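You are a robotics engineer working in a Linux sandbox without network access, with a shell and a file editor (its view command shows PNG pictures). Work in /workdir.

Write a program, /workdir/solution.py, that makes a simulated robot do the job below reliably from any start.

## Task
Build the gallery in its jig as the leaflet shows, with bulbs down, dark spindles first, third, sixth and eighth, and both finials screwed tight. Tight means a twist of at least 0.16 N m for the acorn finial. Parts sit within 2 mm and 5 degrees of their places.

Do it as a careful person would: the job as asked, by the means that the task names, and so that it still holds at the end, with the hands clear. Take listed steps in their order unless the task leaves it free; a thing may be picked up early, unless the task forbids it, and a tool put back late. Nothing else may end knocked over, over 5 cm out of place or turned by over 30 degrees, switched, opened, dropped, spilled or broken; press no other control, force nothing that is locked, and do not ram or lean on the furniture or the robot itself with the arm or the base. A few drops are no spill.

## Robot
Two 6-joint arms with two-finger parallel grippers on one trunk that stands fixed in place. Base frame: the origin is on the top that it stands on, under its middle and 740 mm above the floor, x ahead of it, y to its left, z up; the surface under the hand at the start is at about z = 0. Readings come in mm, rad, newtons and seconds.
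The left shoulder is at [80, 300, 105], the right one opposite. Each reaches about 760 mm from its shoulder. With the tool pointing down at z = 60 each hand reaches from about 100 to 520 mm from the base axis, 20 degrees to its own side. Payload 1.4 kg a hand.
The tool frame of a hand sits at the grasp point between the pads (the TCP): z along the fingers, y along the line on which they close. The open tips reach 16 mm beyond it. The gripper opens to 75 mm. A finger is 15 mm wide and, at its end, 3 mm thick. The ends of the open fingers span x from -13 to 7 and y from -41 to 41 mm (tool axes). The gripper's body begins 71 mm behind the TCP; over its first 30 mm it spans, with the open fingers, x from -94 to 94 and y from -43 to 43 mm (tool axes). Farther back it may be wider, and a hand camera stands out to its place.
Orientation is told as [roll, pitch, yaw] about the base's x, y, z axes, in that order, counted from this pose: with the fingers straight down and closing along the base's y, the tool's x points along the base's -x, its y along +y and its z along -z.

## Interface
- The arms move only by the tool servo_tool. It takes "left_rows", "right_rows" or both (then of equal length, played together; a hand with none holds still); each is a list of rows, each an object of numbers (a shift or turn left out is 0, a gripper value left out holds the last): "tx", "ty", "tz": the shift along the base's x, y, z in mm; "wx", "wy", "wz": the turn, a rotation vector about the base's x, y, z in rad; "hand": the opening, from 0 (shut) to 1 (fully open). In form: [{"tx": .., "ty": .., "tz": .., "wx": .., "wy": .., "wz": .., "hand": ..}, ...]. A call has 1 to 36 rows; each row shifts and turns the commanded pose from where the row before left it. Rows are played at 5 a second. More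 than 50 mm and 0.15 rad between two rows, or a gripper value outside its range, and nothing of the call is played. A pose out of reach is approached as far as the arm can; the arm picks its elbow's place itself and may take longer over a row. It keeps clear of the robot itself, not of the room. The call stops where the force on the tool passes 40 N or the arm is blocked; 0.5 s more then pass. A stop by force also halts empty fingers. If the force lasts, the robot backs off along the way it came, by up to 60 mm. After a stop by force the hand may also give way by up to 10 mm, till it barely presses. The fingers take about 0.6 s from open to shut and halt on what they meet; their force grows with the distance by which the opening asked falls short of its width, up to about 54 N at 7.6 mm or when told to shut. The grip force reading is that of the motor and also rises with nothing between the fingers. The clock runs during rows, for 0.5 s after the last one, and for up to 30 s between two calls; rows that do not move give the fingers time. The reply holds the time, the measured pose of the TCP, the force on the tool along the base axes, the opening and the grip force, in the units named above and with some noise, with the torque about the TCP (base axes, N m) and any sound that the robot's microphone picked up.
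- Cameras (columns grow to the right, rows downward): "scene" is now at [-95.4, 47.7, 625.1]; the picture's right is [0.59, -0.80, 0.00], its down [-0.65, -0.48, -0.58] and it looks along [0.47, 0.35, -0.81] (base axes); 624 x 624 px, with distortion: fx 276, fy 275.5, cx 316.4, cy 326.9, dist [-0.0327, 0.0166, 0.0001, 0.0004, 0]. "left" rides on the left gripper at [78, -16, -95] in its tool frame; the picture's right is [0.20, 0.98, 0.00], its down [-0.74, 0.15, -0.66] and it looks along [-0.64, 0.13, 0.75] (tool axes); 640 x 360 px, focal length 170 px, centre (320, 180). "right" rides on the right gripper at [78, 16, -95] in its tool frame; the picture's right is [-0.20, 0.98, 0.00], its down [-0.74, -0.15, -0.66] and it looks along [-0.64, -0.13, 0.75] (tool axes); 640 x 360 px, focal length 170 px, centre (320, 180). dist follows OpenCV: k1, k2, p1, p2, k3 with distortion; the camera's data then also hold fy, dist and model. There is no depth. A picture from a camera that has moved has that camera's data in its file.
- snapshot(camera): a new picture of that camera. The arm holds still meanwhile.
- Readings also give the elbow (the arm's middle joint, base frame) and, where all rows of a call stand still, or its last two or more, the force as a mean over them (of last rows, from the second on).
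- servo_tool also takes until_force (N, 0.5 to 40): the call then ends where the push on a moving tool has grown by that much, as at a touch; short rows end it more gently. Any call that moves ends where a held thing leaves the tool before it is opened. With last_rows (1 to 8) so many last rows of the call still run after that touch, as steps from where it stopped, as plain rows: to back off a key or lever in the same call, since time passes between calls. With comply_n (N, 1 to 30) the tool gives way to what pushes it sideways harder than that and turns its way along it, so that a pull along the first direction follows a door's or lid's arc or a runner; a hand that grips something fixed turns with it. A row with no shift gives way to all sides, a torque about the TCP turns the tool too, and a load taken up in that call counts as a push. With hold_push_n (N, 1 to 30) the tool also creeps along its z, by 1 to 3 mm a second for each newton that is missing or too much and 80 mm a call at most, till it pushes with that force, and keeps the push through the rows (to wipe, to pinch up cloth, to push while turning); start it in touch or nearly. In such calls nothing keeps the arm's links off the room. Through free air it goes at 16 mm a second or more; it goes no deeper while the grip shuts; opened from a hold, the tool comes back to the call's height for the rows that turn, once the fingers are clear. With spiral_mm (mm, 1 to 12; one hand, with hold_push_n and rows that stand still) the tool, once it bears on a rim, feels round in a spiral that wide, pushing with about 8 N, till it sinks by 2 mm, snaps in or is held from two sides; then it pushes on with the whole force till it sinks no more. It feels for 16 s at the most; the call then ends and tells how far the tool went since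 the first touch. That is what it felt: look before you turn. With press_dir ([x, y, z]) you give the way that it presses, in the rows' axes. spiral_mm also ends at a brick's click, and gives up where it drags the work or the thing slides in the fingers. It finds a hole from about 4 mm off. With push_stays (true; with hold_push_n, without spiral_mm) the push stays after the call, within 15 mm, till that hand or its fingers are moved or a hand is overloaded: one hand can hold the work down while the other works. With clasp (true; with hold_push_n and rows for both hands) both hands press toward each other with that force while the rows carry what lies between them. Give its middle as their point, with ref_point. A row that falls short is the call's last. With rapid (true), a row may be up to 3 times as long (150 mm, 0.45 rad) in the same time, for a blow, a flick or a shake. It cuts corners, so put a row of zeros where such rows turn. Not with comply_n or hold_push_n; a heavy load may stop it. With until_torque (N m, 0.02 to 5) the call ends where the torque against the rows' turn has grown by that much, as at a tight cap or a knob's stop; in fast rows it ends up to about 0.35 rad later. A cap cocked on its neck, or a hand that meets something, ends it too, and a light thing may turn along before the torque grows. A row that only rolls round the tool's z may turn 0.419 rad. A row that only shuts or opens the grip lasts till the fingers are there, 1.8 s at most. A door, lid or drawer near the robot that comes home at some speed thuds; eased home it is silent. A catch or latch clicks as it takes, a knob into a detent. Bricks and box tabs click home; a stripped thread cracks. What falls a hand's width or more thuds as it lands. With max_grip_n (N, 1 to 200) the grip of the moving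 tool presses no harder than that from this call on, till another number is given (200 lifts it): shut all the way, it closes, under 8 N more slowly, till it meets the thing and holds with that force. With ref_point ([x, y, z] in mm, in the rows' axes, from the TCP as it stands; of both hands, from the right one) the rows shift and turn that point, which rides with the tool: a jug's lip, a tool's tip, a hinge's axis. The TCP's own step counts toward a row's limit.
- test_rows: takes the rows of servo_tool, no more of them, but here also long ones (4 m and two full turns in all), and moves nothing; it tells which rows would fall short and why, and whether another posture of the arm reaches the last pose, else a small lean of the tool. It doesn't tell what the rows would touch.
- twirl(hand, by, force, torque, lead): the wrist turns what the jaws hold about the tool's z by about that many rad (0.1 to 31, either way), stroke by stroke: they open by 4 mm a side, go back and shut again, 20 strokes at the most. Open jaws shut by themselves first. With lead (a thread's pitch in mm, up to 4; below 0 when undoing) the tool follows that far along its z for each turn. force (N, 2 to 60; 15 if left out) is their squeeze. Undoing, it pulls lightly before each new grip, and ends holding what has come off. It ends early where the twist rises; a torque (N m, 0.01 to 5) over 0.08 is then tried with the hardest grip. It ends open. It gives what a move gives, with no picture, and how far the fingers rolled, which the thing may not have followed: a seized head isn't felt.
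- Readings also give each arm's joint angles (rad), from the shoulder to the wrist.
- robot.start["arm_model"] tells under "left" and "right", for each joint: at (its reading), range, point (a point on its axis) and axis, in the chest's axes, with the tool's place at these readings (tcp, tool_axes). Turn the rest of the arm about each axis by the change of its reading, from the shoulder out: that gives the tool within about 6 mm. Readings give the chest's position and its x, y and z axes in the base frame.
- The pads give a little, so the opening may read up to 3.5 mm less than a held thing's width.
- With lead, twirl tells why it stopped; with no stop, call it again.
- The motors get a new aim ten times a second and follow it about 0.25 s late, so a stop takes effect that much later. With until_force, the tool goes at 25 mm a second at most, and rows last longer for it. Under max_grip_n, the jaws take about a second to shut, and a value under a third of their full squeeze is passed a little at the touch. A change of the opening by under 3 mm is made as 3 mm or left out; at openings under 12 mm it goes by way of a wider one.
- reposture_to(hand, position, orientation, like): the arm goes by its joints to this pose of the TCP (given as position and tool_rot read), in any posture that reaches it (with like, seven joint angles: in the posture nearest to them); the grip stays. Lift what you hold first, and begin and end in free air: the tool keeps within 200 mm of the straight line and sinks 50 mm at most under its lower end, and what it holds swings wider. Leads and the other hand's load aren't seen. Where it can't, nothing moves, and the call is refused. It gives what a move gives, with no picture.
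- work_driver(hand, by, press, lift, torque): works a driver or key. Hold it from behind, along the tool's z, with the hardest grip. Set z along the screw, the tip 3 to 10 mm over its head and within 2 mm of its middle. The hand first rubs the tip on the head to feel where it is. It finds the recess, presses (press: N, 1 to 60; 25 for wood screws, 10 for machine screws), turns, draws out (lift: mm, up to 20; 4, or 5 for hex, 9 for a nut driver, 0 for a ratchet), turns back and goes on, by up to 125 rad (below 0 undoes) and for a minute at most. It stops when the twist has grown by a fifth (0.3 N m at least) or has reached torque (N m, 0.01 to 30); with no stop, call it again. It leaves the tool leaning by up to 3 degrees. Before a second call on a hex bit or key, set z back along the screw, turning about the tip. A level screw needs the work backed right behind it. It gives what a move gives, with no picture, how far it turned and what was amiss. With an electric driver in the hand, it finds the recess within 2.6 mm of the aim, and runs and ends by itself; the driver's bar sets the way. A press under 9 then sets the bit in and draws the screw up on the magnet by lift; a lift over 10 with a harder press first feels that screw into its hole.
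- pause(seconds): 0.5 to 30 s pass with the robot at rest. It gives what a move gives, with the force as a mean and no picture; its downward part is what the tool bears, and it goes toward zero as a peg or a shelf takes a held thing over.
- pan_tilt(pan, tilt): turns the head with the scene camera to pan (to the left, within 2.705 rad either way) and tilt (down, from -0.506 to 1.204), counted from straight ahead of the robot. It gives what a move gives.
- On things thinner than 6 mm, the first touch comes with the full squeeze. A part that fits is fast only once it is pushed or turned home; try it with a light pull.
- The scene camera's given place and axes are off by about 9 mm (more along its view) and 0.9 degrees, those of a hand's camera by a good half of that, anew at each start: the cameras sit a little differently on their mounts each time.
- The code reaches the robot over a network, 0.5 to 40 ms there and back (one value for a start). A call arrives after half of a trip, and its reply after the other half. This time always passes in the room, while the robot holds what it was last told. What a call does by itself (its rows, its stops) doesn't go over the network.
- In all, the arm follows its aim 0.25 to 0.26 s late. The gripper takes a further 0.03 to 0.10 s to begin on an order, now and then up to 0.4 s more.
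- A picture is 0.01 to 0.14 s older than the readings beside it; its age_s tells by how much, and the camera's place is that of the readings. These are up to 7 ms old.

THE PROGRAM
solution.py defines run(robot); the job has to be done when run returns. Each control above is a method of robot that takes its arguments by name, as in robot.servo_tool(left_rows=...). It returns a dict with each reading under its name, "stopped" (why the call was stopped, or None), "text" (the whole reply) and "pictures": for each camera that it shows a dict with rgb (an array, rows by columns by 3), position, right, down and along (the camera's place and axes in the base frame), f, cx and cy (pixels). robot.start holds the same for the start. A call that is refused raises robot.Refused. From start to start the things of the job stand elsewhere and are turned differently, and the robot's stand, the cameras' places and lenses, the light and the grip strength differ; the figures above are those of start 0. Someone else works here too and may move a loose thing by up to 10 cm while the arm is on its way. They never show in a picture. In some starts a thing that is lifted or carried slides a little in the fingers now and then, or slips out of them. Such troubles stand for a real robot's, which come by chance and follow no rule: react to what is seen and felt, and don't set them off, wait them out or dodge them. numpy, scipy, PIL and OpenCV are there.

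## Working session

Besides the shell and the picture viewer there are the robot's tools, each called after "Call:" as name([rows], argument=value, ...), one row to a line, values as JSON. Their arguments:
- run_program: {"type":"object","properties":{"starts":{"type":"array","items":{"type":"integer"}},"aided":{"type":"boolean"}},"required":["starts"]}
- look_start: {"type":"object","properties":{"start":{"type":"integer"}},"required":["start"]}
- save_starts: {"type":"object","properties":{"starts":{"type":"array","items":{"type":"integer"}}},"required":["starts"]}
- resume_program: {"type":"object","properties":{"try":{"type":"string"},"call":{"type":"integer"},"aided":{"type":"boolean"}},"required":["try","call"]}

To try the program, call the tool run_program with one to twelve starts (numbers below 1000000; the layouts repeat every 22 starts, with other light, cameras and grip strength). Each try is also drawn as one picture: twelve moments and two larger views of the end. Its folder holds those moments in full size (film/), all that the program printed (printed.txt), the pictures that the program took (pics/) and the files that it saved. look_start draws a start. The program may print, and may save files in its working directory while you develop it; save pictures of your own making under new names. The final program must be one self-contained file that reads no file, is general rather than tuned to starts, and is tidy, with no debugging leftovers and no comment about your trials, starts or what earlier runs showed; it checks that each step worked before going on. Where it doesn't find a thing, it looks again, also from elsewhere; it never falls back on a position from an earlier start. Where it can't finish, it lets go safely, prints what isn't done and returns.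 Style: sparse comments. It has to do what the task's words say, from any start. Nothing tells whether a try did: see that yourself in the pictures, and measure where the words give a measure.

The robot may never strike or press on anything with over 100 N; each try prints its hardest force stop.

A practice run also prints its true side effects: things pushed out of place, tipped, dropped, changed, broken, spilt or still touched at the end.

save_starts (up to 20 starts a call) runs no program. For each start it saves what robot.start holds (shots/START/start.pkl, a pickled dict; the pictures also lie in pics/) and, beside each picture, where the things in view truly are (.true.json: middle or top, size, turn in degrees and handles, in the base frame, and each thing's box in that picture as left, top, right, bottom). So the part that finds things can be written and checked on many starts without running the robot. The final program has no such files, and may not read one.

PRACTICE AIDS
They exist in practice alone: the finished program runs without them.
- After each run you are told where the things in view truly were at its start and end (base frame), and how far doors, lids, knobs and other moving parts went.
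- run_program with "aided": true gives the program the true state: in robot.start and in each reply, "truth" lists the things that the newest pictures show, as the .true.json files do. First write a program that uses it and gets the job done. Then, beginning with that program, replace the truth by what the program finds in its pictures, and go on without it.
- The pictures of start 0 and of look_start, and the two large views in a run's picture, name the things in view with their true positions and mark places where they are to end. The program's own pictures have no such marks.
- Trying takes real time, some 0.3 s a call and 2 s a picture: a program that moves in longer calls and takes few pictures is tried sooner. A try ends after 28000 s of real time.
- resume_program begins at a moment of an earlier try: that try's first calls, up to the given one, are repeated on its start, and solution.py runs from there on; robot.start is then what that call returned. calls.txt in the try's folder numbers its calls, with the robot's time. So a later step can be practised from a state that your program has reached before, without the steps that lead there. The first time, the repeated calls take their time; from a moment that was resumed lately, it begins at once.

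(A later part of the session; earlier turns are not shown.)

```bash
cd /workdir; cat src/c_vision.py src/j_builder.py src/z_run.py
```

```text
# ---------------------------------------------------------------- pictures

class View:
    """A picture with the pose of its camera, and the state of the arm that took it."""

    def __init__(self, picture, arm=None):
        self.rgb, self.f, self.arm = picture['rgb'], float(picture['f']), arm
        self.centre = np.float32([picture['cx'], picture['cy']]) - 0.35
        if 'dist' in picture:
            ideal = np.array([[self.f, 0, picture['cx']], [0, self.f, picture['cy']], [0, 0, 1]])
            real = ideal.copy()
            real[1, 1] = picture['fy']
            self.rgb = cv2.undistort(self.rgb, real, np.array(picture['dist']), None, ideal)
        u, _, v = np.linalg.svd(np.array([picture['right'], picture['down'], picture['along']]).T)
        self.T = pose(picture['position'], u @ v)
        soft = cv2.GaussianBlur(self.rgb.astype(np.float32), (0, 0), 0.6) + 40
        self.tones = cv2.transform(soft, np.array([[0.33, 0.33, 0.33], [1.2, -1.2, 0], [0.45, 0.45, -0.9]], np.float32))
        self.light = np.log((soft[..., 1] + 2 * soft[..., 2]) / 3 - 15)  # on wood, red is the first to burn out
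        self.mask = np.zeros(self.rgb.shape[:2], np.uint8)
        self.cover([], 0)
        if arm is not None:
            self.state = arm.q, arm.sense, arm.width

    @property
    def eye(self):
        return self.T[:3, 3]

    def project(self, points):
        v = (points - self.eye) @ self.T[:3, :3]
        return self.centre + self.f * v[..., :2] / np.maximum(v[..., 2:], 1), v[..., 2]

    def onto(self, pixels, z):
        """Where the sight lines of these pixels meet the level z."""
        rays = np.c_[(pixels - self.centre) / self.f, np.ones(len(pixels))] @ self.T[:3, :3].T
        return self.eye + rays * ((z - self.eye[2]) / np.minimum(rays[:, 2], -1e-6))[:, None]

    def index(self, pixels):
        high, wide = self.mask.shape
        x, y = np.clip(pixels[..., 0] + 0.5, 0, wide - 1), np.clip(pixels[..., 1] + 0.5, 0, high - 1)
        return y.astype(np.int32) * wide + x.astype(np.int32)

    def shows(self, pixels, depth):
        return (depth > 20) & (self.mask.take(self.index(pixels)) == 0)

    def paint(self, image, hull, value):
        pixels, depth = self.project(hull)
        if depth.max() > 5:
            cv2.fillConvexPoly(image, cv2.convexHull(np.clip(pixels, -9e3, 9e3).round().astype(np.int32)), value)

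    def cover(self, hulls, margin):
        """Masks out these convex bodies and the picture's border."""
        mask, self.maps = np.zeros_like(self.mask), {}
        for hull in hulls:
            self.paint(mask, hull, 1)
        mask = cv2.dilate(mask, np.ones((2 * margin + 1,) * 2, np.uint8))
        self.mask = np.pad(mask[4:-4, 4:-4], 4, constant_values=1)

    def sample(self, image, pixels):
        return cv2.remap(image, np.float32(pixels[..., 0]), np.float32(pixels[..., 1]), cv2.INTER_LINEAR, borderMode=cv2.BORDER_REPLICATE)

    def flow(self, points, about):
        """How the points move in the picture under a twist about a point."""
        R = self.T[:3, :3]
        v = (points - self.eye) @ R
        J = self.f * (R.T[:2] - (v[:, :2] / v[:, 2:])[..., None] * R.T[2]) / v[:, 2, None, None]
        return np.concatenate([J, np.cross((points - about)[:, None], J)], 2)

    def seek(self, edges, reach):
        """How far along its normal each edge truly lies, and how strong it is there."""
        count = int(reach.max() * 2) + 4
        k, normal = np.arange(-count, count + 1) * 0.5, edges.normal[:, None]
        across = edges.pixels[:, None] + k[:, None] * normal
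        profile = sum(self.sample(self.tones, across + a * normal[..., ::-1] * [1, -1]) for a in (-0.8, 0, 0.8)) / 3
        slope, k = profile[:, 2:] - profile[:, :-2], k[2:-2]
        e = norm(slope) / profile[..., 0].mean(1)[:, None]
        e[(edges.kind[:, None] == Shape.HOLE) & (slope[..., 0] < 0)] = 0
        before, at, after, reach = e[:, :-2], e[:, 1:-1], e[:, 2:], reach[:, None]
        peak = (at >= before) & (at > after) & (np.abs(k) <= reach + 0.25)
        merit = peak * at / (at + 0.1) * np.exp(-0.5 * (k / reach) ** 2)
        i = np.arange(len(e)), merit.argmax(1)
        offset = k[i[1]] + 0.25 * (before[i] - after[i]) / np.minimum(before[i] - 2 * at[i] + after[i], -1e-6)
        return np.where(peak[i], offset, 9), at[i] * peak[i]

    def lines(self):
        """The strength of the thinned edges, and the direction of their normals."""
        gx, gy = (cv2.Sobel(self.tones, cv2.CV_32F, i, 1 - i, scale=0.125) / self.tones[..., :1] for i in (1, 0))
        xx, xy, yy = (cv2.transform(m, np.ones((1, 3))) for m in (gx * gx, gx * gy, gy * gy))
        total, angle = xx + yy, np.arctan2(*(cv2.GaussianBlur(m, (0, 0), 1) for m in (2 * xy, xx - yy))) / 2
        slope = [(np.sqrt(total) * part(angle) * 1e4).astype(np.int16) for part in (np.cos, np.sin)]
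        ridge = (cv2.Canny(*slope, 150, 150, L2gradient=True) > 0) & (self.mask == 0)
        return ridge * total / (total + 0.035 ** 2), angle

    def edge_map(self, blur):
        """The edges, blurred, for eight directions. Only the last map is kept."""
        if blur not in self.maps:
            strength, angle = self.lines()
            shares = (strength * cv2.pow(np.square(np.cos(angle - k * np.pi / 8)), 6) for k in range(8))
            self.maps = {blur: np.array([cv2.convertScaleAbs(cv2.GaussianBlur(share, (0, 0), blur), alpha=640 * blur)
                                         for share in shares]).reshape(8, -1)}
        return self.maps[blur]

    def support(self, pixels, normal, blur):
        way = (np.arctan2(normal[..., 1], normal[..., 0]) * (8 / np.pi) + 8.5).astype(np.int32) & 7
        return self.edge_map(blur).take(way * self.mask.size + self.index(pixels)) / np.float32(255)

    def batches(self, shape, poses):
        """Those of many poses that may be in view: their numbers, axes and places before the camera, and the eye in them."""
        pixels, depth = self.project(poses[:, :3, 3])
        beyond = (np.abs(pixels - self.centre) - self.centre).max(1) * depth / self.f
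        near = np.nonzero((depth > 20) & (beyond < shape.radius))[0]
        for first in range(0, len(near), 500):
            local = np.float32(inv(self.T) @ poses[near[first:first + 500]])
            R, p = local[:, :3, :3], local[:, :3, 3:]
            yield near[first:first + 500], R, p, -(p * R).sum(1)

    def cast(self, R, p, points):
        """The pixels of a shape's points, given as columns, for a batch of poses, and which of them are in view."""
        v = (R @ points + p).swapaxes(1, 2)
        pixels = v[..., :2] * (self.f / np.maximum(v[..., 2:], 1)) + self.centre
        return pixels, self.shows(pixels, v[..., 2])

    def moments(self, shape, poses):
        """For each pose: weighted sums of the products of 1, a turned part's normals and the brightness seen there."""
        sums, points, normals = np.zeros((len(poses), 5, 5)), shape.skin[:, :3], shape.skin[:, 3:]
        terms = np.insert(normals, 0, 1, axis=1)
        products = (terms[:, None] * terms[..., None]).reshape(-1, 16)
        for i, R, p, eye in self.batches(shape, poses):
            (pixels, shown), far = self.cast(R, p, points.T), norm(eye - np.float32(shape.middle))[:, None]
            facing, light = (eye @ normals.T - dot(points, normals)) / far, self.sample(self.light, pixels)
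            weight = (shown & (facing > 0.2)) * facing * np.minimum(200 / far, 1.5) ** 2
            sums[i, :4, :4] = (weight @ products).reshape(-1, 4, 4)
            sums[i, :4, 4], sums[i, 4, 4] = weight * light @ terms, dot(weight * light, light)
        return sums

    def merit(self, shape, poses, blur, every):
        """The support for a shape's edges at each of many poses, and the weight of the edges in view."""
        out = np.zeros((2, len(poses)))
        for i, R, p, eye in self.batches(shape, poses):
            points, normal, kind = shape.edges(eye, every)
            pixels, shown = self.cast(R, p, points)
            weight = shown * Shape.WEIGHT.take(kind)
            out[:, i] = dot(weight, self.support(pixels, (R @ normal).swapaxes(1, 2), blur)), weight.sum(1)
        return out * every / shape.count * np.minimum(300 / norm(poses[:, :3, 3] - self.eye), 1.5)

    def hunt(self, edges, flow, cov, rng):
        """Random search, coarse to fine, for the twist that lays the edges on the picture."""
        root = np.linalg.cholesky(cov + 1e-12 * np.eye(6))
        i = rng.permutation(len(flow))[:300]
        flow = flow[i] @ root
        spread = np.sqrt((flow ** 2).sum((1, 2)).mean())
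        tries = rng.normal(size=(3000, 6))
        for k, blur in enumerate([b for b in (5, 3) if b < spread * 0.7] + [2, 2, 1, 1, 1]):
            pixels = edges.pixels[i] + (tries @ flow.reshape(-1, 6).T).reshape(len(tries), -1, 2)
            merit = self.support(pixels, edges.normal[i], blur).mean(1) - 0.002 * (tries ** 2).sum(1)
            best = tries[np.argsort(-merit)[:30]]
            tries = np.vstack([best, np.repeat(best, 25, 0) + rng.normal(size=(750, 6)) * 0.3 * 0.65 ** k])
        return root @ best[0]


class Edges:
    """Edge points as a view shows them, without those that something hides."""

    def __init__(self, view, points, normal, kind, ok):
        self.points, self.kind = points[ok], kind[ok]
        self.pixels = view.project(self.points)[0]
        self.normal = unit((normal[ok] @ view.T[:3, :3])[:, :2])

    def __len__(self):
        return len(self.points)

    @classmethod
    def of(cls, view, shape, T, blockers):
        eye = carry(inv(T), view.eye)
        points, normal, kind = (part.T for part in shape.edges(eye))
        if not shape.boxes:
            beside = points + 0.8 * unit(normal)
            kind[(kind == Shape.RIM) & shape.hides(eye, 2 * beside - eye)] = Shape.CREASE
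        points = carry(T, points)
        ok = view.shows(*view.project(points)) & (kind != Shape.UNSEEN)
        rays = unit(points - view.eye)
        for other, place in [(shape, T), *blockers]:
            to = carry(place, other.middle) - view.eye
            i = np.nonzero(ok & (to @ to - (rays @ to) ** 2 < other.radius ** 2))[0]
            if len(i):
                back = inv(place)
                ok[i] = ~other.hides(carry(back, view.eye), carry(back, points[i]), -0.25 if place is T else 0.3)
        return cls(view, points, normal @ T[:3, :3].T, kind, ok)

    @classmethod
    def of_fingers(cls, view, T, width):
        lines = []
        for sign in (-1, 1):
            inside = width / 2 - sign * carry(inv(T), view.eye)[1]
            for path, seen in ((FINGER_FRONT, True), (FINGER_BACK, inside > 5), (FINGER_INNER, inside < -3)):
                path = carry(T, on_finger(path, sign, width))
                lines += [(a + (b - a) * f, b - a) for a, b in zip(path, path[1:]) if seen for f in np.linspace(0.1, 0.9, 8)]
        points, tangent = np.array(lines).transpose(1, 0, 2)
        return cls(view, points, np.cross(tangent, points - view.eye), np.zeros(len(points), int), np.ones(len(points), bool))


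def evidence(edges, rows, offset, strength, miss, tolerance):
    """Information matrix and vector of a twist, less what a bias common to all edges could explain."""
    weight = (strength > 0.03) * strength / (strength + 0.1) / (1 + (miss / tolerance) ** 2) ** 2
    weight *= Shape.WEIGHT[edges.kind]
    weight /= 0.4 ** 2 * (1 + weight.sum() / 80)
    A = np.c_[rows, edges.normal, edges.kind == Shape.RIM, edges.kind == Shape.HOLE]
    H, g = A.T @ (weight[:, None] * A), A.T @ (weight * offset)
    bias = np.linalg.inv(H[6:, 6:] + np.diag(np.array([0.12, 0.12, 0.25, 0.3]) ** -2))
    return H[:6, :6] - H[:6, 6:] @ bias @ H[6:, :6], g[:6] - H[:6, 6:] @ bias @ g[6:]


def agreement(edges, strength, miss):
    weight = Shape.WEIGHT[edges.kind]
    return weight @ ((strength > 0.03) & (np.abs(miss) < 0.9)) / weight.sum()


# ---------------------------------------------------------------- the job

DARK_PLACES = (0, 2, 5, 7)
THREAD, PITCH, TIGHT = 6.4, 1.0, 0.28
NOTCH, SKIM = 0.15, 2.5


class Step:
    """A seat and the parts that may go there. part is the one that sits there."""

    def __init__(self, name, parts, seat):
        self.name, self.parts, self.seat, self.part = name, parts, seat, None


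class Builder(Hands):
    """Builds the gallery in the leaflet's order."""

    def __init__(self, robot):
        super().__init__(robot)
        self.jig, self.foot, self.top = (self.new(kind) for kind in ('jig', 'foot rail', 'top rail'))
        self.posts, self.finials = ([self.new(kind) for _ in RODS] for kind in ('post', 'finial'))
        self.dark, self.pale, foot, rim = [], [], self.foot, FOOT_HIGH + POST_HIGH
        self.stages = [
            [Step('foot rail', [foot], Seat(self.jig, flat(0, 0, JIG_TOP), 9, RODS))],
            [Step(f'spindle {k + 1}', self.dark if k in DARK_PLACES else self.pale, Seat(foot, flat(x, 0, FOOT_HIGH - TENON), TENON))
             for k, x in enumerate(HOLES)],
            [Step(f'end post {k + 1}', self.posts, Seat(foot, flat(x, 0, FOOT_HIGH), ROD_HIGH - FOOT_HIGH)) for k, x in enumerate(RODS)],
            [Step('top rail', [self.top], Seat(foot, flat(0, 0, rim), ROD_HIGH - rim, RODS))],
            [Step(f'finial {k + 1}', self.finials, Seat(self.top, flat(x, 0, TOP_HIGH), ROD_HIGH - rim - TOP_HIGH))
             for k, x in enumerate(RODS)]]
        self.steps = sum(self.stages, [])

    def survey(self):
        world, (left, right) = self.world, self.arms
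        for arm in self.arms:
            arm.follow([raised(arm.q, arm.side, 40)])
        right.follow([joints(stance(right.side, *PARK['right']), right.side)])
        views, left.ready, stand = self.sweep(left), True, self.new('stand')
        self.find_from_above([self.jig, stand])
        sights = [world.review(view, self.known() + [None]) for view in views]
        for thing in (self.jig, stand):
            if rating(seen[thing] for seen in sights if thing in seen) < SEEN and not self.find(left, thing, views):
                self.locate(thing)
        spindles = [self.new('spindle') for _ in RACK_HOLES]
        for spindle, seat in zip(spindles, rack(stand)):
            world.put(spindle, seat.T, doubt(0.7, 0.3, 0.02, 1e-4), on=stand)
            spindle.sunk = seat.entry
        for view in views:
            world.review(view, spindles)
        sorted_out = self.sort_by_shade(spindles, views)
        self.find(left, self.new('leaflet'), views)
        if not self.find(left, self.foot, views):
            self.locate(self.foot)
        board = self.new('board')
        for thing in (self.top, board, *self.finials, *self.posts):
            thing.last_seen = (self.foot if board.T is None else board).middle
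            if not self.find(self.active, thing, views, around(thing.last_seen, 300)) and thing is not board:
                self.locate(thing)
        if not sorted_out and not self.sort_by_shade(spindles, self.peek(self.active, stand.middle, (-0.8, 0, 0.8), 170)):
            raise Trouble('dark and pale spindles cannot be told apart')

    def sort_by_shade(self, spindles, views):
        """Returns whether the views tell the dark spindles from the pale ones."""
        light = np.array([tone(views, carry(spindle.T, Z * 55))[0] for spindle in spindles])
        order, count = np.argsort(light), len(DARK_PLACES)
        self.dark[:], self.pale[:] = [spindles[k] for k in order[:count]], [spindles[k] for k in order[count:]]
        return light.min() > 0 and light[order[count]] > 1.2 * light[order[count - 1]]

    def stroke_for(self, finial, seat):
        """Arm, grip, and the first and last azimuth of the longest clockwise stroke that can be made on a finial."""
        best = (0,)
        for arm, grip in product(self.arms, GRIPS['finial'][:len(STEEP)]):
            room, first, before = self.room(arm, finial), None, None
            for angle in np.arange(3 * np.pi, -np.pi, -NOTCH):
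                H = seat.T @ flat(0, 0, SKIM, angle) @ grip.T
                q, up = arm.aim(H), arm.aim(shifted(H, Z * 10))
                if (min(leeway(q), leeway(up)) < 0.07 or q[2] < 0.7 or room.hand_clearance(H, arm.side, grip.width + WIDE) < 1
                        or arm_room(room, q, arm.side) < 1):
                    first = None
                    continue
                first, before = angle if first is None or np.abs(q - before).max() > 0.5 else first, q
                merit = (first - angle - 0.3) / (1 + grip.cost + (arm is not self.active))
                if merit > best[0]:
                    best = merit, arm, grip, first, angle
        if len(best) == 1:
            raise Trouble('the finial is out of reach for screwing')
        return best[1:]

    def screw(self, finial, seat):
        """Turns a finial down stroke by stroke, until the twist has grown by TIGHT over that of the free thread."""
        arm, grip, first, last = self.stroke_for(finial, seat)
        self.use(arm)

        def at(angle, lift=0.0, back=0.0):
            H = seat.T @ flat(0, 0, SKIM + lift, angle) @ grip.T @ pose(Z * -back / np.cos(grip.tilt))
            return arm.eased(H, H[:3, 3])

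        def swing_to(start, end, lift):
            angles = np.linspace(start, end, int(abs(end - start) / 0.142) + 2)[1:]
            if not arm.play([chain(arm.aim(at(angle, lift)), arm.side)[0] for angle in angles]):
                raise Trouble('the arm was stopped while screwing')
            return end

        rise, ajar = rise_over(finial, at(first)), grip.width + WIDE - 2
        self.travel(arm, at(first, back=rise), ajar)
        self.confirm(arm, finial)
        arm.go(at(first, 3), step=8)
        self.look(arm)
        angle, height, free, excess, tight = first, np.clip(seat.misfit(finial)[1], 0, THREAD), [], [0.0], False
        try:
            while height > -3 * PITCH and not tight:
                arm.settle(at(first))
                arm.grip(0)
                if not grip.feels(arm.width):
                    raise Trouble('the fingers have missed the finial')
                twists, lift, excess = [], -0.5, [min(excess[-1], TIGHT / 2)]
                while angle > last + 0.03 and not tight:
                    step = min(1.4 if height > 2 else np.interp(excess[-1], (0.06, 0.08, 0.25), (0.28, 0.12, 0.07)), angle - last)
                    angle, drop = swing_to(angle, angle - step, lift), step / 2 / np.pi * PITCH
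                    finial.T = shifted(finial.T, -Z * np.clip(seat.misfit(finial)[1], 0, drop))
                    height, lift = height - drop, np.clip(lift + 0.08 * (arm.force[2] - 2), -1.5, 2)
                    twist = arm.torque[2] + np.cross(arm.tool[:3, 3] - seat.T[:3, 3], arm.force)[2] / 1000
                    usual = [m for a, m in free if abs(a - angle) < 0.3] or [m for _, m in free] or [0.1]
                    twists.append((angle, twist))
                    excess.append(twist - np.median(usual))
                    tight = np.mean(excess[-2:]) > TIGHT
                free += twists if height > 1 or excess[-1] < 0.07 else []
                if not tight:
                    arm.grip(ajar)
                    angle = swing_to(angle, first, 3)
                    if not self.glance(arm, self.jig):
                        raise Trouble('the gallery has shifted')
        finally:
            arm.grip(ajar)
            arm.go(at(angle, back=rise), step=10)
            self.world.loosen(self.jig, doubt(1, 0, 0, 0.005))
            self.world.loosen(finial, doubt(0.2, 1 if tight else 4, 0.005, 0))
        self.look(arm)
        return tight and (height < 1.5 or self.verify(arm, finial) and seat.holds(finial))

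    def fasten(self, finial, seat):
        perch = Seat(seat.on, seat.local @ pose(Z * THREAD), seat.entry - THREAD)
        for _ in range(5):
            self.world.loosen(seat.on, doubt(0.7, 0.2, 0.002, 0.004))
            if finial.on is not seat.on:
                self.install(finial, perch)
            try:
                if self.screw(finial, seat):
                    return
            except Trouble as trouble:
                print(f'Trying again: {trouble}.')
        raise Trouble('a finial does not get tight')

    def complete(self, stage):
        """Takes the steps of a stage that are still open, from the jig's far end to its near end."""
        along = self.jig.T[:3, 0] * np.sign(self.jig.T[:3, 0] @ (self.jig.middle - base_of(1)))
        for step in sorted(stage, key=lambda step: -step.seat.T[:3, 3] @ along):
            if step.part is None:
                spare = [part for part in step.parts if all(part is not other.part for other in stage)]
                part = min(spare, key=lambda t: np.inf if t.T is None else norm(t.middle - base_of(self.active.side)))
                (self.fasten if part.kind == 'finial' else self.install)(part, step.seat)
                step.part = part

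    def inspect(self):
        """Looks the gallery over, and opens again the steps whose part is not in its seat on the foot rail."""
        arm, sighted = self.active, set()
        for x, aside in ((-70, -0.7), (0, 0), (70, 0.7)):
            self.peek(arm, carry(self.foot.T, (x, 0, 50)), [aside], 150)
            sighted |= {thing for thing in self.known() if thing.match > SEEN}
        for step in self.steps[1:]:
            part = step.part
            if part and not (part in sighted and step.seat.holds(part) or self.verify(arm, part) and step.seat.holds(part)):
                step.part = None

    def build(self):
        """What the top rail will close in is inspected before that goes on."""
        for stages in (self.stages[:3], self.stages):
            for stage in stages:
                self.complete(stage)
            self.inspect()

    def withdraw(self):
        """Puts down what is still held, and takes the hand away."""
        arm = self.active
        for _ in range(2):
            if arm.held is not None:
                with suppress(Trouble):
                    self.set_down(arm)
        with suppress(Trouble):
            if arm.held is not None:
                arm.go(shifted(arm.tool, -Z * arm.tool[2, 3]), step=10, until_force=6)
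                arm.held = None
                arm.grip(arm.width + AJAR)
        with suppress(Trouble):
            if not self.try_travel(arm, stance(arm.side, *PARK[arm.name])):
                arm.follow([raised(joints(arm.sent, arm.side), arm.side, 60)])


def run(robot):
    builder = Builder(robot)
    try:
        builder.survey()
        builder.build()
    except Trouble as trouble:
        print(f'Giving up: {trouble}.')
    finally:
        builder.withdraw()
    undone = [step.name for step in builder.steps if step.part is None]
    print(f'Not done: {", ".join(undone)}.' if undone else 'The gallery is built.')
```

```bash
cd /workdir; cat dev/exp_base.py dev/full.py dev/slide.py dev/slide2.py /tmp/sl_eval2.py; cat dev/ed.py
```

```text
LOG=open("log.txt","w",buffering=1); _print=print
def print(*a,file=None,**k): _print(*a,file=LOG,**k)
class Spy:
    def __init__(s,robot): s._r=robot; s.start=robot.start; s.Refused=robot.Refused; s.n=0; s.truth=robot.start.get('truth'); s.t=0
    def __getattr__(s,name):
        if name.startswith('_'): raise AttributeError(name)
        f=getattr(s._r,name)
        def call(**k):
            r=f(**k); s.n+=1; s.t=r.get('time',s.t)
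            if 'truth' in r: s.truth=r['truth']
            if r.get('stopped'): print('  [%d] stopped:'%s.n,r['stopped'])
            for l in r['text'].split('\n'):
                if l and not l.startswith(('left_','right_','time','chest','head pan','left joints allow','right joints allow','stopped','picture','left picture','right picture')) and name!='snapshot': print('  [%d]'%s.n,l[:300])
            return r
        return call
class Pk(pickle.Pickler):
    def persistent_id(s,o):
        if isinstance(o,Spy): return ('spy',)
        if isinstance(o,View): return ('none',)
        if isinstance(o,Shape):
            for k,v in SHAPES.items():
                if v is o: return ('shape',k)
        if isinstance(o,type) and globals().get(o.__name__) is o and o.__module__==Spy.__module__: return ('cls',o.__name__)
class Up(pickle.Unpickler):
    def persistent_load(s,p): return s.spy if p[0]=='spy' else None if p[0]=='none' else SHAPES[p[1]] if p[0]=='shape' else globals()[p[1]]
def save(job,name):
    with open(name.replace(' ','_')+'.pkl','wb') as f: Pk(f).dump((job.robot.n,job))
    print('CHECKPOINT',name,'call',job.robot.n,'t %.0f'%job.robot.t)
checkpoint=save
def restore(robot,path):
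    u=Up(open(path,'rb')); u.spy=Spy(robot); u.spy.n,job=u.load()
    for a in job.arms:
        if robot is not None and a.name+'_position' in robot.start: a.read(robot.start)
    return job
DUMP=[True]; NL=[0,None]; _study=Scout.study; MR=np.array([1,1,1,1e3,1e3,1e3])
def dev_study(s,v):
    if NL[1] is not v and DUMP[0]:
        with open('st%03d.pk'%(NL[0]+1),'wb') as f: Pk(f).dump((s.robot.n,(s,cv2.imencode('.png',v.rgb)[1],v.f,v.centre,v.T,v.arm,v.state)))
    a=v.arm; C0=a.camera()[0]; h0=a.held and a.held.T; _study(s,v); again=NL[1] is v; NL[0]+=not again; NL[1]=v
    print('  %s %d [%d] t%.0f'%('also' if again else 'look',NL[0],s.robot.n,s.robot.t),(gap(C0,v.T)*MR).round(1),' '.join('%s%s%.0f'%('*'*(t is a.held),t.kind[:2],t.match*100) for t in s.world.things if t.share>.05),'' if a.held is None else (gap(h0,a.held.T)*MR).round(1))
    if not again: cv2.imwrite('ov%03d.jpg'%NL[0],overlay(v,s.world)[...,::-1])
    return v
Scout.study=dev_study
_pick=Scout.pick_out
def dev_pick(s,t,views,wanted,*a):
    t0=time.process_time(); r=_pick(s,t,views,wanted,*a)
    print('PICK',t.kind,'none' if t.T is None else '%s axis %s lean %.0f rating %.2f'%(t.middle.round(),t.T[:3,2 if t.kind in SMALL else 0],np.degrees(lean(t.T)),rating(r.values())),' '.join('%.0f'%(100*m) for m,_ in r.values()),'%.1fs'%(time.process_time()-t0)); return r
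Scout.pick_out=dev_pick
_plan=Hands.plan
def dev_plan(s,t,seat,v):
    t0=time.process_time(); a,g,S,to=r=_plan(s,t,seat,v); H=t.T@S@g.T
    print('PLAN',t.kind,t.middle.round(),'lean %.0f'%np.degrees(lean(t.T)),a.name,'tilt %.0f cost %.1f'%(np.degrees(g.tilt),g.cost),'z',H[:3,2],'yz %.2f'%H[2,1],'direct' if to is seat else 'STOP %s %s'%(to.T[:3,3].round(),to.T[:3,2]),'%.1fs'%(time.process_time()-t0)); return r
Hands.plan=dev_plan
_go=Arm.go
def dev_go(a,T,step=15,**k):
    r=_go(a,T,step,**k)
    if step==2.5: print('    press [%d] to z %.1f miss'%(a.robot.n,T[2,3]),(gap(T,a.tool)*MR).round(1),'F',a.force.round(),'w',a.width)
    return r
Arm.go=dev_go
_let=Hands.let_go
def dev_let(s,a,seat,S,left):
    print('BIAS %.1f'%sys._getframe(1).f_locals['bias']) if sys._getframe(1).f_locals['bias'] else 0
    t=a.held; _let(s,a,seat,S,left); print('LETGO',t.kind,'left %.1f'%left,'lost' if t.T is None else np.round(seat.misfit(t),2),'match %.2f'%t.match)
Hands.let_go=dev_let
_sw=Builder.stroke_for
def dev_sw(s,f,seat):
    a,g,p,q=r=_sw(s,f,seat); print('STROKE',a.name,'tilt %.0f span %.2f'%(np.degrees(g.tilt),p-q)); return r
Builder.stroke_for=dev_sw
_play=Arm.play
def dev_play(a,poses,width=None,**k):
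    r=_play(a,poses,width,**k); f=sys._getframe(2)
    if sys._getframe(1).f_code.co_name=='swing_to' and a.width<32:
        L=f.f_locals; tw=a.torque[2]+np.cross(a.tool[:3,3]-L['seat'].T[:3,3],a.force)[2]/1000
        print('   screw [%d] az %.2f twist %.3f prev excess %.3f z %.2f lift %.1f'%(a.robot.n,L['angle']-L['step'],tw,L['excess'][-1],L['height'],L['lift']),a.force,a.width,'tips %.1f'%(carry(inv(L['seat'].T)@a.tool,FINGER_TIP)[:,2].min()))
    return r
Arm.play=dev_play
LIMIT=[99]
class Enough(Exception): pass
def wrap_step(name):
    f=getattr(Builder,name)
    def g(s,t,seat):
        st=[x for x in s.steps if x.seat is seat]
        if st and sum(x.part is not None for x in s.steps)>=LIMIT[0]: raise Enough()
        f(s,t,seat)
        if st: st[0].part=t; save(s,st[0].name)
    setattr(Builder,name,g)
wrap_step('install'); wrap_step('fasten')
_ins=Builder.inspect
def dev_ins(s):
    _ins(s); print('INSPECT',' | '.join('%s %s'%(x.name[0]+x.name[-1],'-' if x.part is None else '%.1f %.1f'%x.seat.misfit(x.part)[:2]) for x in s.steps))
Builder.inspect=dev_ins
_ver=Hands.verify
def dev_ver(s,a,t):
    r=_ver(s,a,t); print('VERIFY',t.kind,r,'%.2f'%t.match); return r
Hands.verify=dev_ver
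def timed(f):
    def g(*a,**k):
        t=time.process_time(); r=f(*a,**k); t=time.process_time()-t
        if t>1.5: print('   slow',f.__name__,'%.1f'%t)
        return r
    return g
route=timed(route)
def get(job,kind): return [t for t in job.world.things if t.kind==kind]
def tell(job,word):
    for t in job.robot.truth or []:
        if word in t['name']: print('   truth',t['name'],t['centre'],t.get('yaw'),t.get('tilt'))
def say(a,tag): print('  ',tag,'tool',a.tool[:3,3],'lag',gap(a.sent,a.reading)[:3],'F',a.force,'M',a.torque,'w',a.width,a.reply[a.name+'_grasp_force'])
_try=Scout.try_travel
def dev_try(s,a,T,width=None):
    r=_try(s,a,T,width)
    if not r:
        print('   no way to',T[:3,3],T[:3,2],'q',a.aim(T))
        with open('noway%d.pk'%s.robot.n,'wb') as f: Pk(f).dump((s.robot.n,(s,a,T,width)))
    return r
Scout.try_travel=dev_try
QLOG=open('q.txt','w',buffering=1)
_play3=_play
def _play(a,poses,width=None,**k):
    r=_play3(a,poses,width,**k)
    if r and 'left_joint angles' in a.reply: QLOG.write(' '.join('%.5f'%x for x in (a.robot.n,a.side,*joints(a.sent,a.side),*a.q,*a.force,*a.torque,*a.sense,*a.reply[a.name+'_joint angles']))+'\n')
    return r
_so=Hands.seek_over
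def dev_so(s,t,seat,highest):
    w=s.world; rv=w.review; got=[]
    def spy(view,targets):
        r=rv(view,targets); got.append(r.get(t,(0,0))); return r
    World.review,old=(lambda self,view,targets: spy(view,targets)),World.review
    try: _so(s,t,seat,highest)
    finally: World.review=old
    n=int(highest/5+1.5); k=len(got)//n
    print('SEEKOVER',t.kind,'highest %.0f'%highest,'views',k,' '.join('%.0f'%(100*rating(got[i*k:i*k+k])) for i in range(n)),'->','lost' if t.T is None else np.round(seat.misfit(t),2))
Hands.seek_over=dev_so
RESUME=None
LIMIT[0]=99
UNDO=False
def undo_test(J):
    for st in J.stages[-1]:
        f,seat=st.part,st.seat
        if f is None: continue
        a,g,first,last=J.stroke_for(f,seat)
        def at(an,lift=0): H=seat.T@flat(0,0,1+lift,an)@g.T; return a.eased(H,H[:3,3])
        J.travel(a,at(last,rise_over(f,at(last))),39); J.look(a); a.go(at(last),step=8); J.look(a); a.go(at(last)); a.grip(0); out=[]
        for an in np.arange(last+.07,min(last+2.2,first),.07):
            a.go(at(an)); out.append(a.torque[2]+np.cross(a.tool[:3,3]-seat.T[:3,3],a.force)[2]/1000)
        print('UNDO',st.name,np.array(out)); a.grip(39); a.go(at(an,35))
def run(robot):
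    import os; print("ENV",{k:v for k,v in os.environ.items() if "THREAD" in k},cv2.getNumThreads())
    J=restore(robot,RESUME) if RESUME else Builder(Spy(robot))
    try:
        if not RESUME: J.survey(); save(J,'survey')
        J.build()
        if UNDO: undo_test(J)
    except Enough: pass
    except Trouble as e:
        import traceback; traceback.print_exc(file=LOG); _print('FAILED',e)
    J.withdraw()
    _print('done',sum(s.part is not None for s in J.steps),'t',J.robot.t)
exec(open('/workdir/dev/replay.py').read())
import re
DUMP[0]=False; Scout.study=_study
if len(sys.argv)>3: exec(open(sys.argv[3]).read())
H=json.load(open('/tmp/held.json')); kinds=sys.argv[1].split(','); N=int(sys.argv[2])
def err(t,T): 
    p=np.outer(RODS if 'rail' in t.kind else (0,),X); return norm(carry(t.T,p)-carry(T,p)).max()
for kind in kinds:
    cases=[(r,s) for r,s,l in H if s[0][1]==kind and len(s)>1 and r[:3] in('036','037','039','045','049')]
    rng=np.random.default_rng(1); cases=[cases[i] for i in rng.permutation(len(cases))[:N]]; out=[]
    for run,s in cases:
        J,v=state(run,s[0][0]); J2,v2=state(run,s[1][0]); a=v.arm; v2.arm=a; w=J.world; t=a.held
        if norm(gap(J2.active.reading,a.reading)[:3])>30: continue
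        keep=[x for x in w.things if x is t or x.kind in('jig','foot rail','stand') or norm(x.middle-t.middle)<70]
        for x in w.things:
            if x not in keep: x.T=None
        mem=w.remember(); T0=t.T.copy()
        def go(slide,piv):
            w.recall(mem); t.T=about(np.array([0,0,9.]),Y*piv)@shifted(T0,a.tool[2,:3]*[1,0,1]*slide); sh=[]
            for u in (v,v2):
                a.q,a.sense,a.width=u.state; w.fade(a,.95); a.snapshot=lambda:u; sh.append(J.regard(a)); del a.snapshot
            return sh
        sh=go(0,0); ref=t.T.copy(); row=[err(t,T0),t.match,sum(sh)]
        for slide,piv in ((2.5,0),(5,0),(8,0),(5,rng.choice([-.08,.08])),(1,rng.choice([-.15,.15]))):
            sh=go(slide,piv if 'rail' not in t.kind else piv/4); row+=[err(t,ref),t.match]
        out.append(row)
        if max(row[3::2])>2 or row[0]>3 or row[2]: print(run,s[0][0],np.array(row),flush=True)
    o=np.array(out); print('==',kind,len(o),'plain: moved>3',(o[:,0]>3).sum(),'shifted',(o[:,2]>0).sum(),'match',np.percentile(o[:,1],[0,10,50]))
    print('   wrong>1.5',(o[:,3::2]>1.5).sum(0),'>3',(o[:,3::2]>3).sum(0),'>3 and match>.55',((o[:,3::2]>3)&(o[:,4::2]>.55)).sum(0),'>3 and match>.7',((o[:,3::2]>3)&(o[:,4::2]>.7)).sum(0),flush=True)
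exec(open('/workdir/dev/replay.py').read())
DUMP[0]=False; Scout.study=_study
H=json.load(open('/tmp/held.json')); kinds=sys.argv[1].split(','); N=int(sys.argv[2])
def scores(w,v,t):
    e=w.sighting(v,t)[0]; off,st=v.seek(e,np.full(len(e),1.6)); wt=Shape.WEIGHT[e.kind]
    return [wt@(g*np.exp(-.5*(off/s)**2))/wt.sum() for g in (st>.03,st/(st+.05)) for s in (.35,.5,.7)]+[agreement(e,st,off)]
res=[]
for kind in kinds:
    cases=[(r,s) for r,s,l in H if s[0][1]==kind and len(s)>1 and r[:3] in('036','037','039','045','049')]
    rng=np.random.default_rng(1); cases=[cases[i] for i in rng.permutation(len(cases))[:N]]
    for run,s in cases:
        J,v=state(run,s[0][0]); a=v.arm; w=J.world; t=a.held
        w.absorb(v,[x for x in w.things if x is not t]); mem=w.remember(); T0=t.T.copy(); P=np.outer(RODS if 'rail' in t.kind else (0,),X); k=.25 if 'rail' in t.kind else 1
        for slide,piv in ((0,0),(2.5,0),(5,0),(8,0),(5,rng.choice([-.08,.08])),(0,rng.choice([-.07,.07])),(1,rng.choice([-.15,.15]))):
            row=[]
            for hs,hp in ((0,0),(4,0),(0,.05),(0,.15),(5,.06),(8,.3)):
                w.recall(mem); t.T=about(np.array([0,0,9.]),Y*piv*k)@shifted(T0,a.tool[2,:3]*[1,0,1]*slide); J.slacken(t,hs,hp)
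                m=w.absorb(v,[t]).get(t,(0,0))[0]; row.append((carry(t.T,P),m,scores(w,v,t)))
            res.append((kind,run,s[0][0],slide,piv,carry(T0,P),row))
pickle.dump(res,open('/tmp/sl_%s.pk'%kinds[0],'wb'))
exec(open('/workdir/dev/replay.py').read())
import itertools
R=sum([pickle.load(open(f,'rb')) for f in glob.glob('/tmp/sl_??.pk')],[])
kinds=sorted({r[0] for r in R}); data={}
if not os.path.exists('/tmp/downs.pk'):
    dn={}
    for r in R[::7]: J,v=state(r[1],r[2]); dn[r[1],r[2]]=v.arm.tool[2,:3]
    pickle.dump(dn,open('/tmp/downs.pk','wb'))
dn=pickle.load(open('/tmp/downs.pk','rb'))
for kind in kinds:
    rs=[r for r in R if r[0]==kind]; E=[];S=[];V=[];M=[]
    for i in range(0,len(rs),7):
        g=rs[i:i+7]; c=[(x[2][1],x[0]) for x in g[0][6][:3]]; ref=max(c,key=lambda x:x[0])[1] if max(x[0] for x in c)>c[0][0]+.03 else c[0][1]; u=dn[g[0][1],g[0][2]]
        E.append([[norm(np.cross(x[0]-ref,u)).max() for x in r[6]] for r in g]); V.append([[abs((x[0]-ref)@u).max() for x in r[6]] for r in g]); S.append([[x[2] for x in r[6]] for r in g]); M.append([[x[1] for x in r[6]] for r in g])
    data[kind]=[np.array(x) for x in (E,V,S,M)]
def ev(choose,show=False):
    tot=0
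    for kind,(E,V,S,M) in data.items():
        pick=choose(S,M); e,v=(np.take_along_axis(x,pick[...,None],-1)[...,0] for x in (E,V))
        tot+=(np.minimum(e,3)**2+.2*np.minimum(v,5)**2).mean(0)@np.array([25,1,2,1,1,1,.5])*(3 if kind in('sp','po') else 1)
        if show: print('  ',kind,len(e),'h>.7',(e>.7).sum(0),'h>1.5',(e>1.5).sum(0),'h>3',(e>3).sum(0),'v>2.5',(v>2.5).sum(0))
    return tot
def old(S,M):
    m=M-np.array([0,.13,9,.16,9,.2]); done=np.maximum.accumulate(m,-1)>=.75; m[...,1:][done[...,:-1]]=-9; return m.argmax(-1)
print('old',ev(old,True))
for sc in range(7):
    f=lambda h:(lambda S,M:(S[...,sc]-np.array((0,*h))).argmax(-1))
    best=min((ev(f(h)),h) for h in itertools.product((0,.01,.02,.04),(.02,.04,9),(.04,.08,9),(.02,.04,.06,9),(.06,.1,.14))); print(sc,best)
    if sc in(2,4,5): ev(f(best[1]),True)
def sub(p,a,b,n=1):
    p='/workdir/'+p; s=open(p).read(); assert a in s,(p,a); assert n==0 or s.count(a)==n,(p,a,s.count(a)); open(p,'w').write(s.replace(a,b))
```

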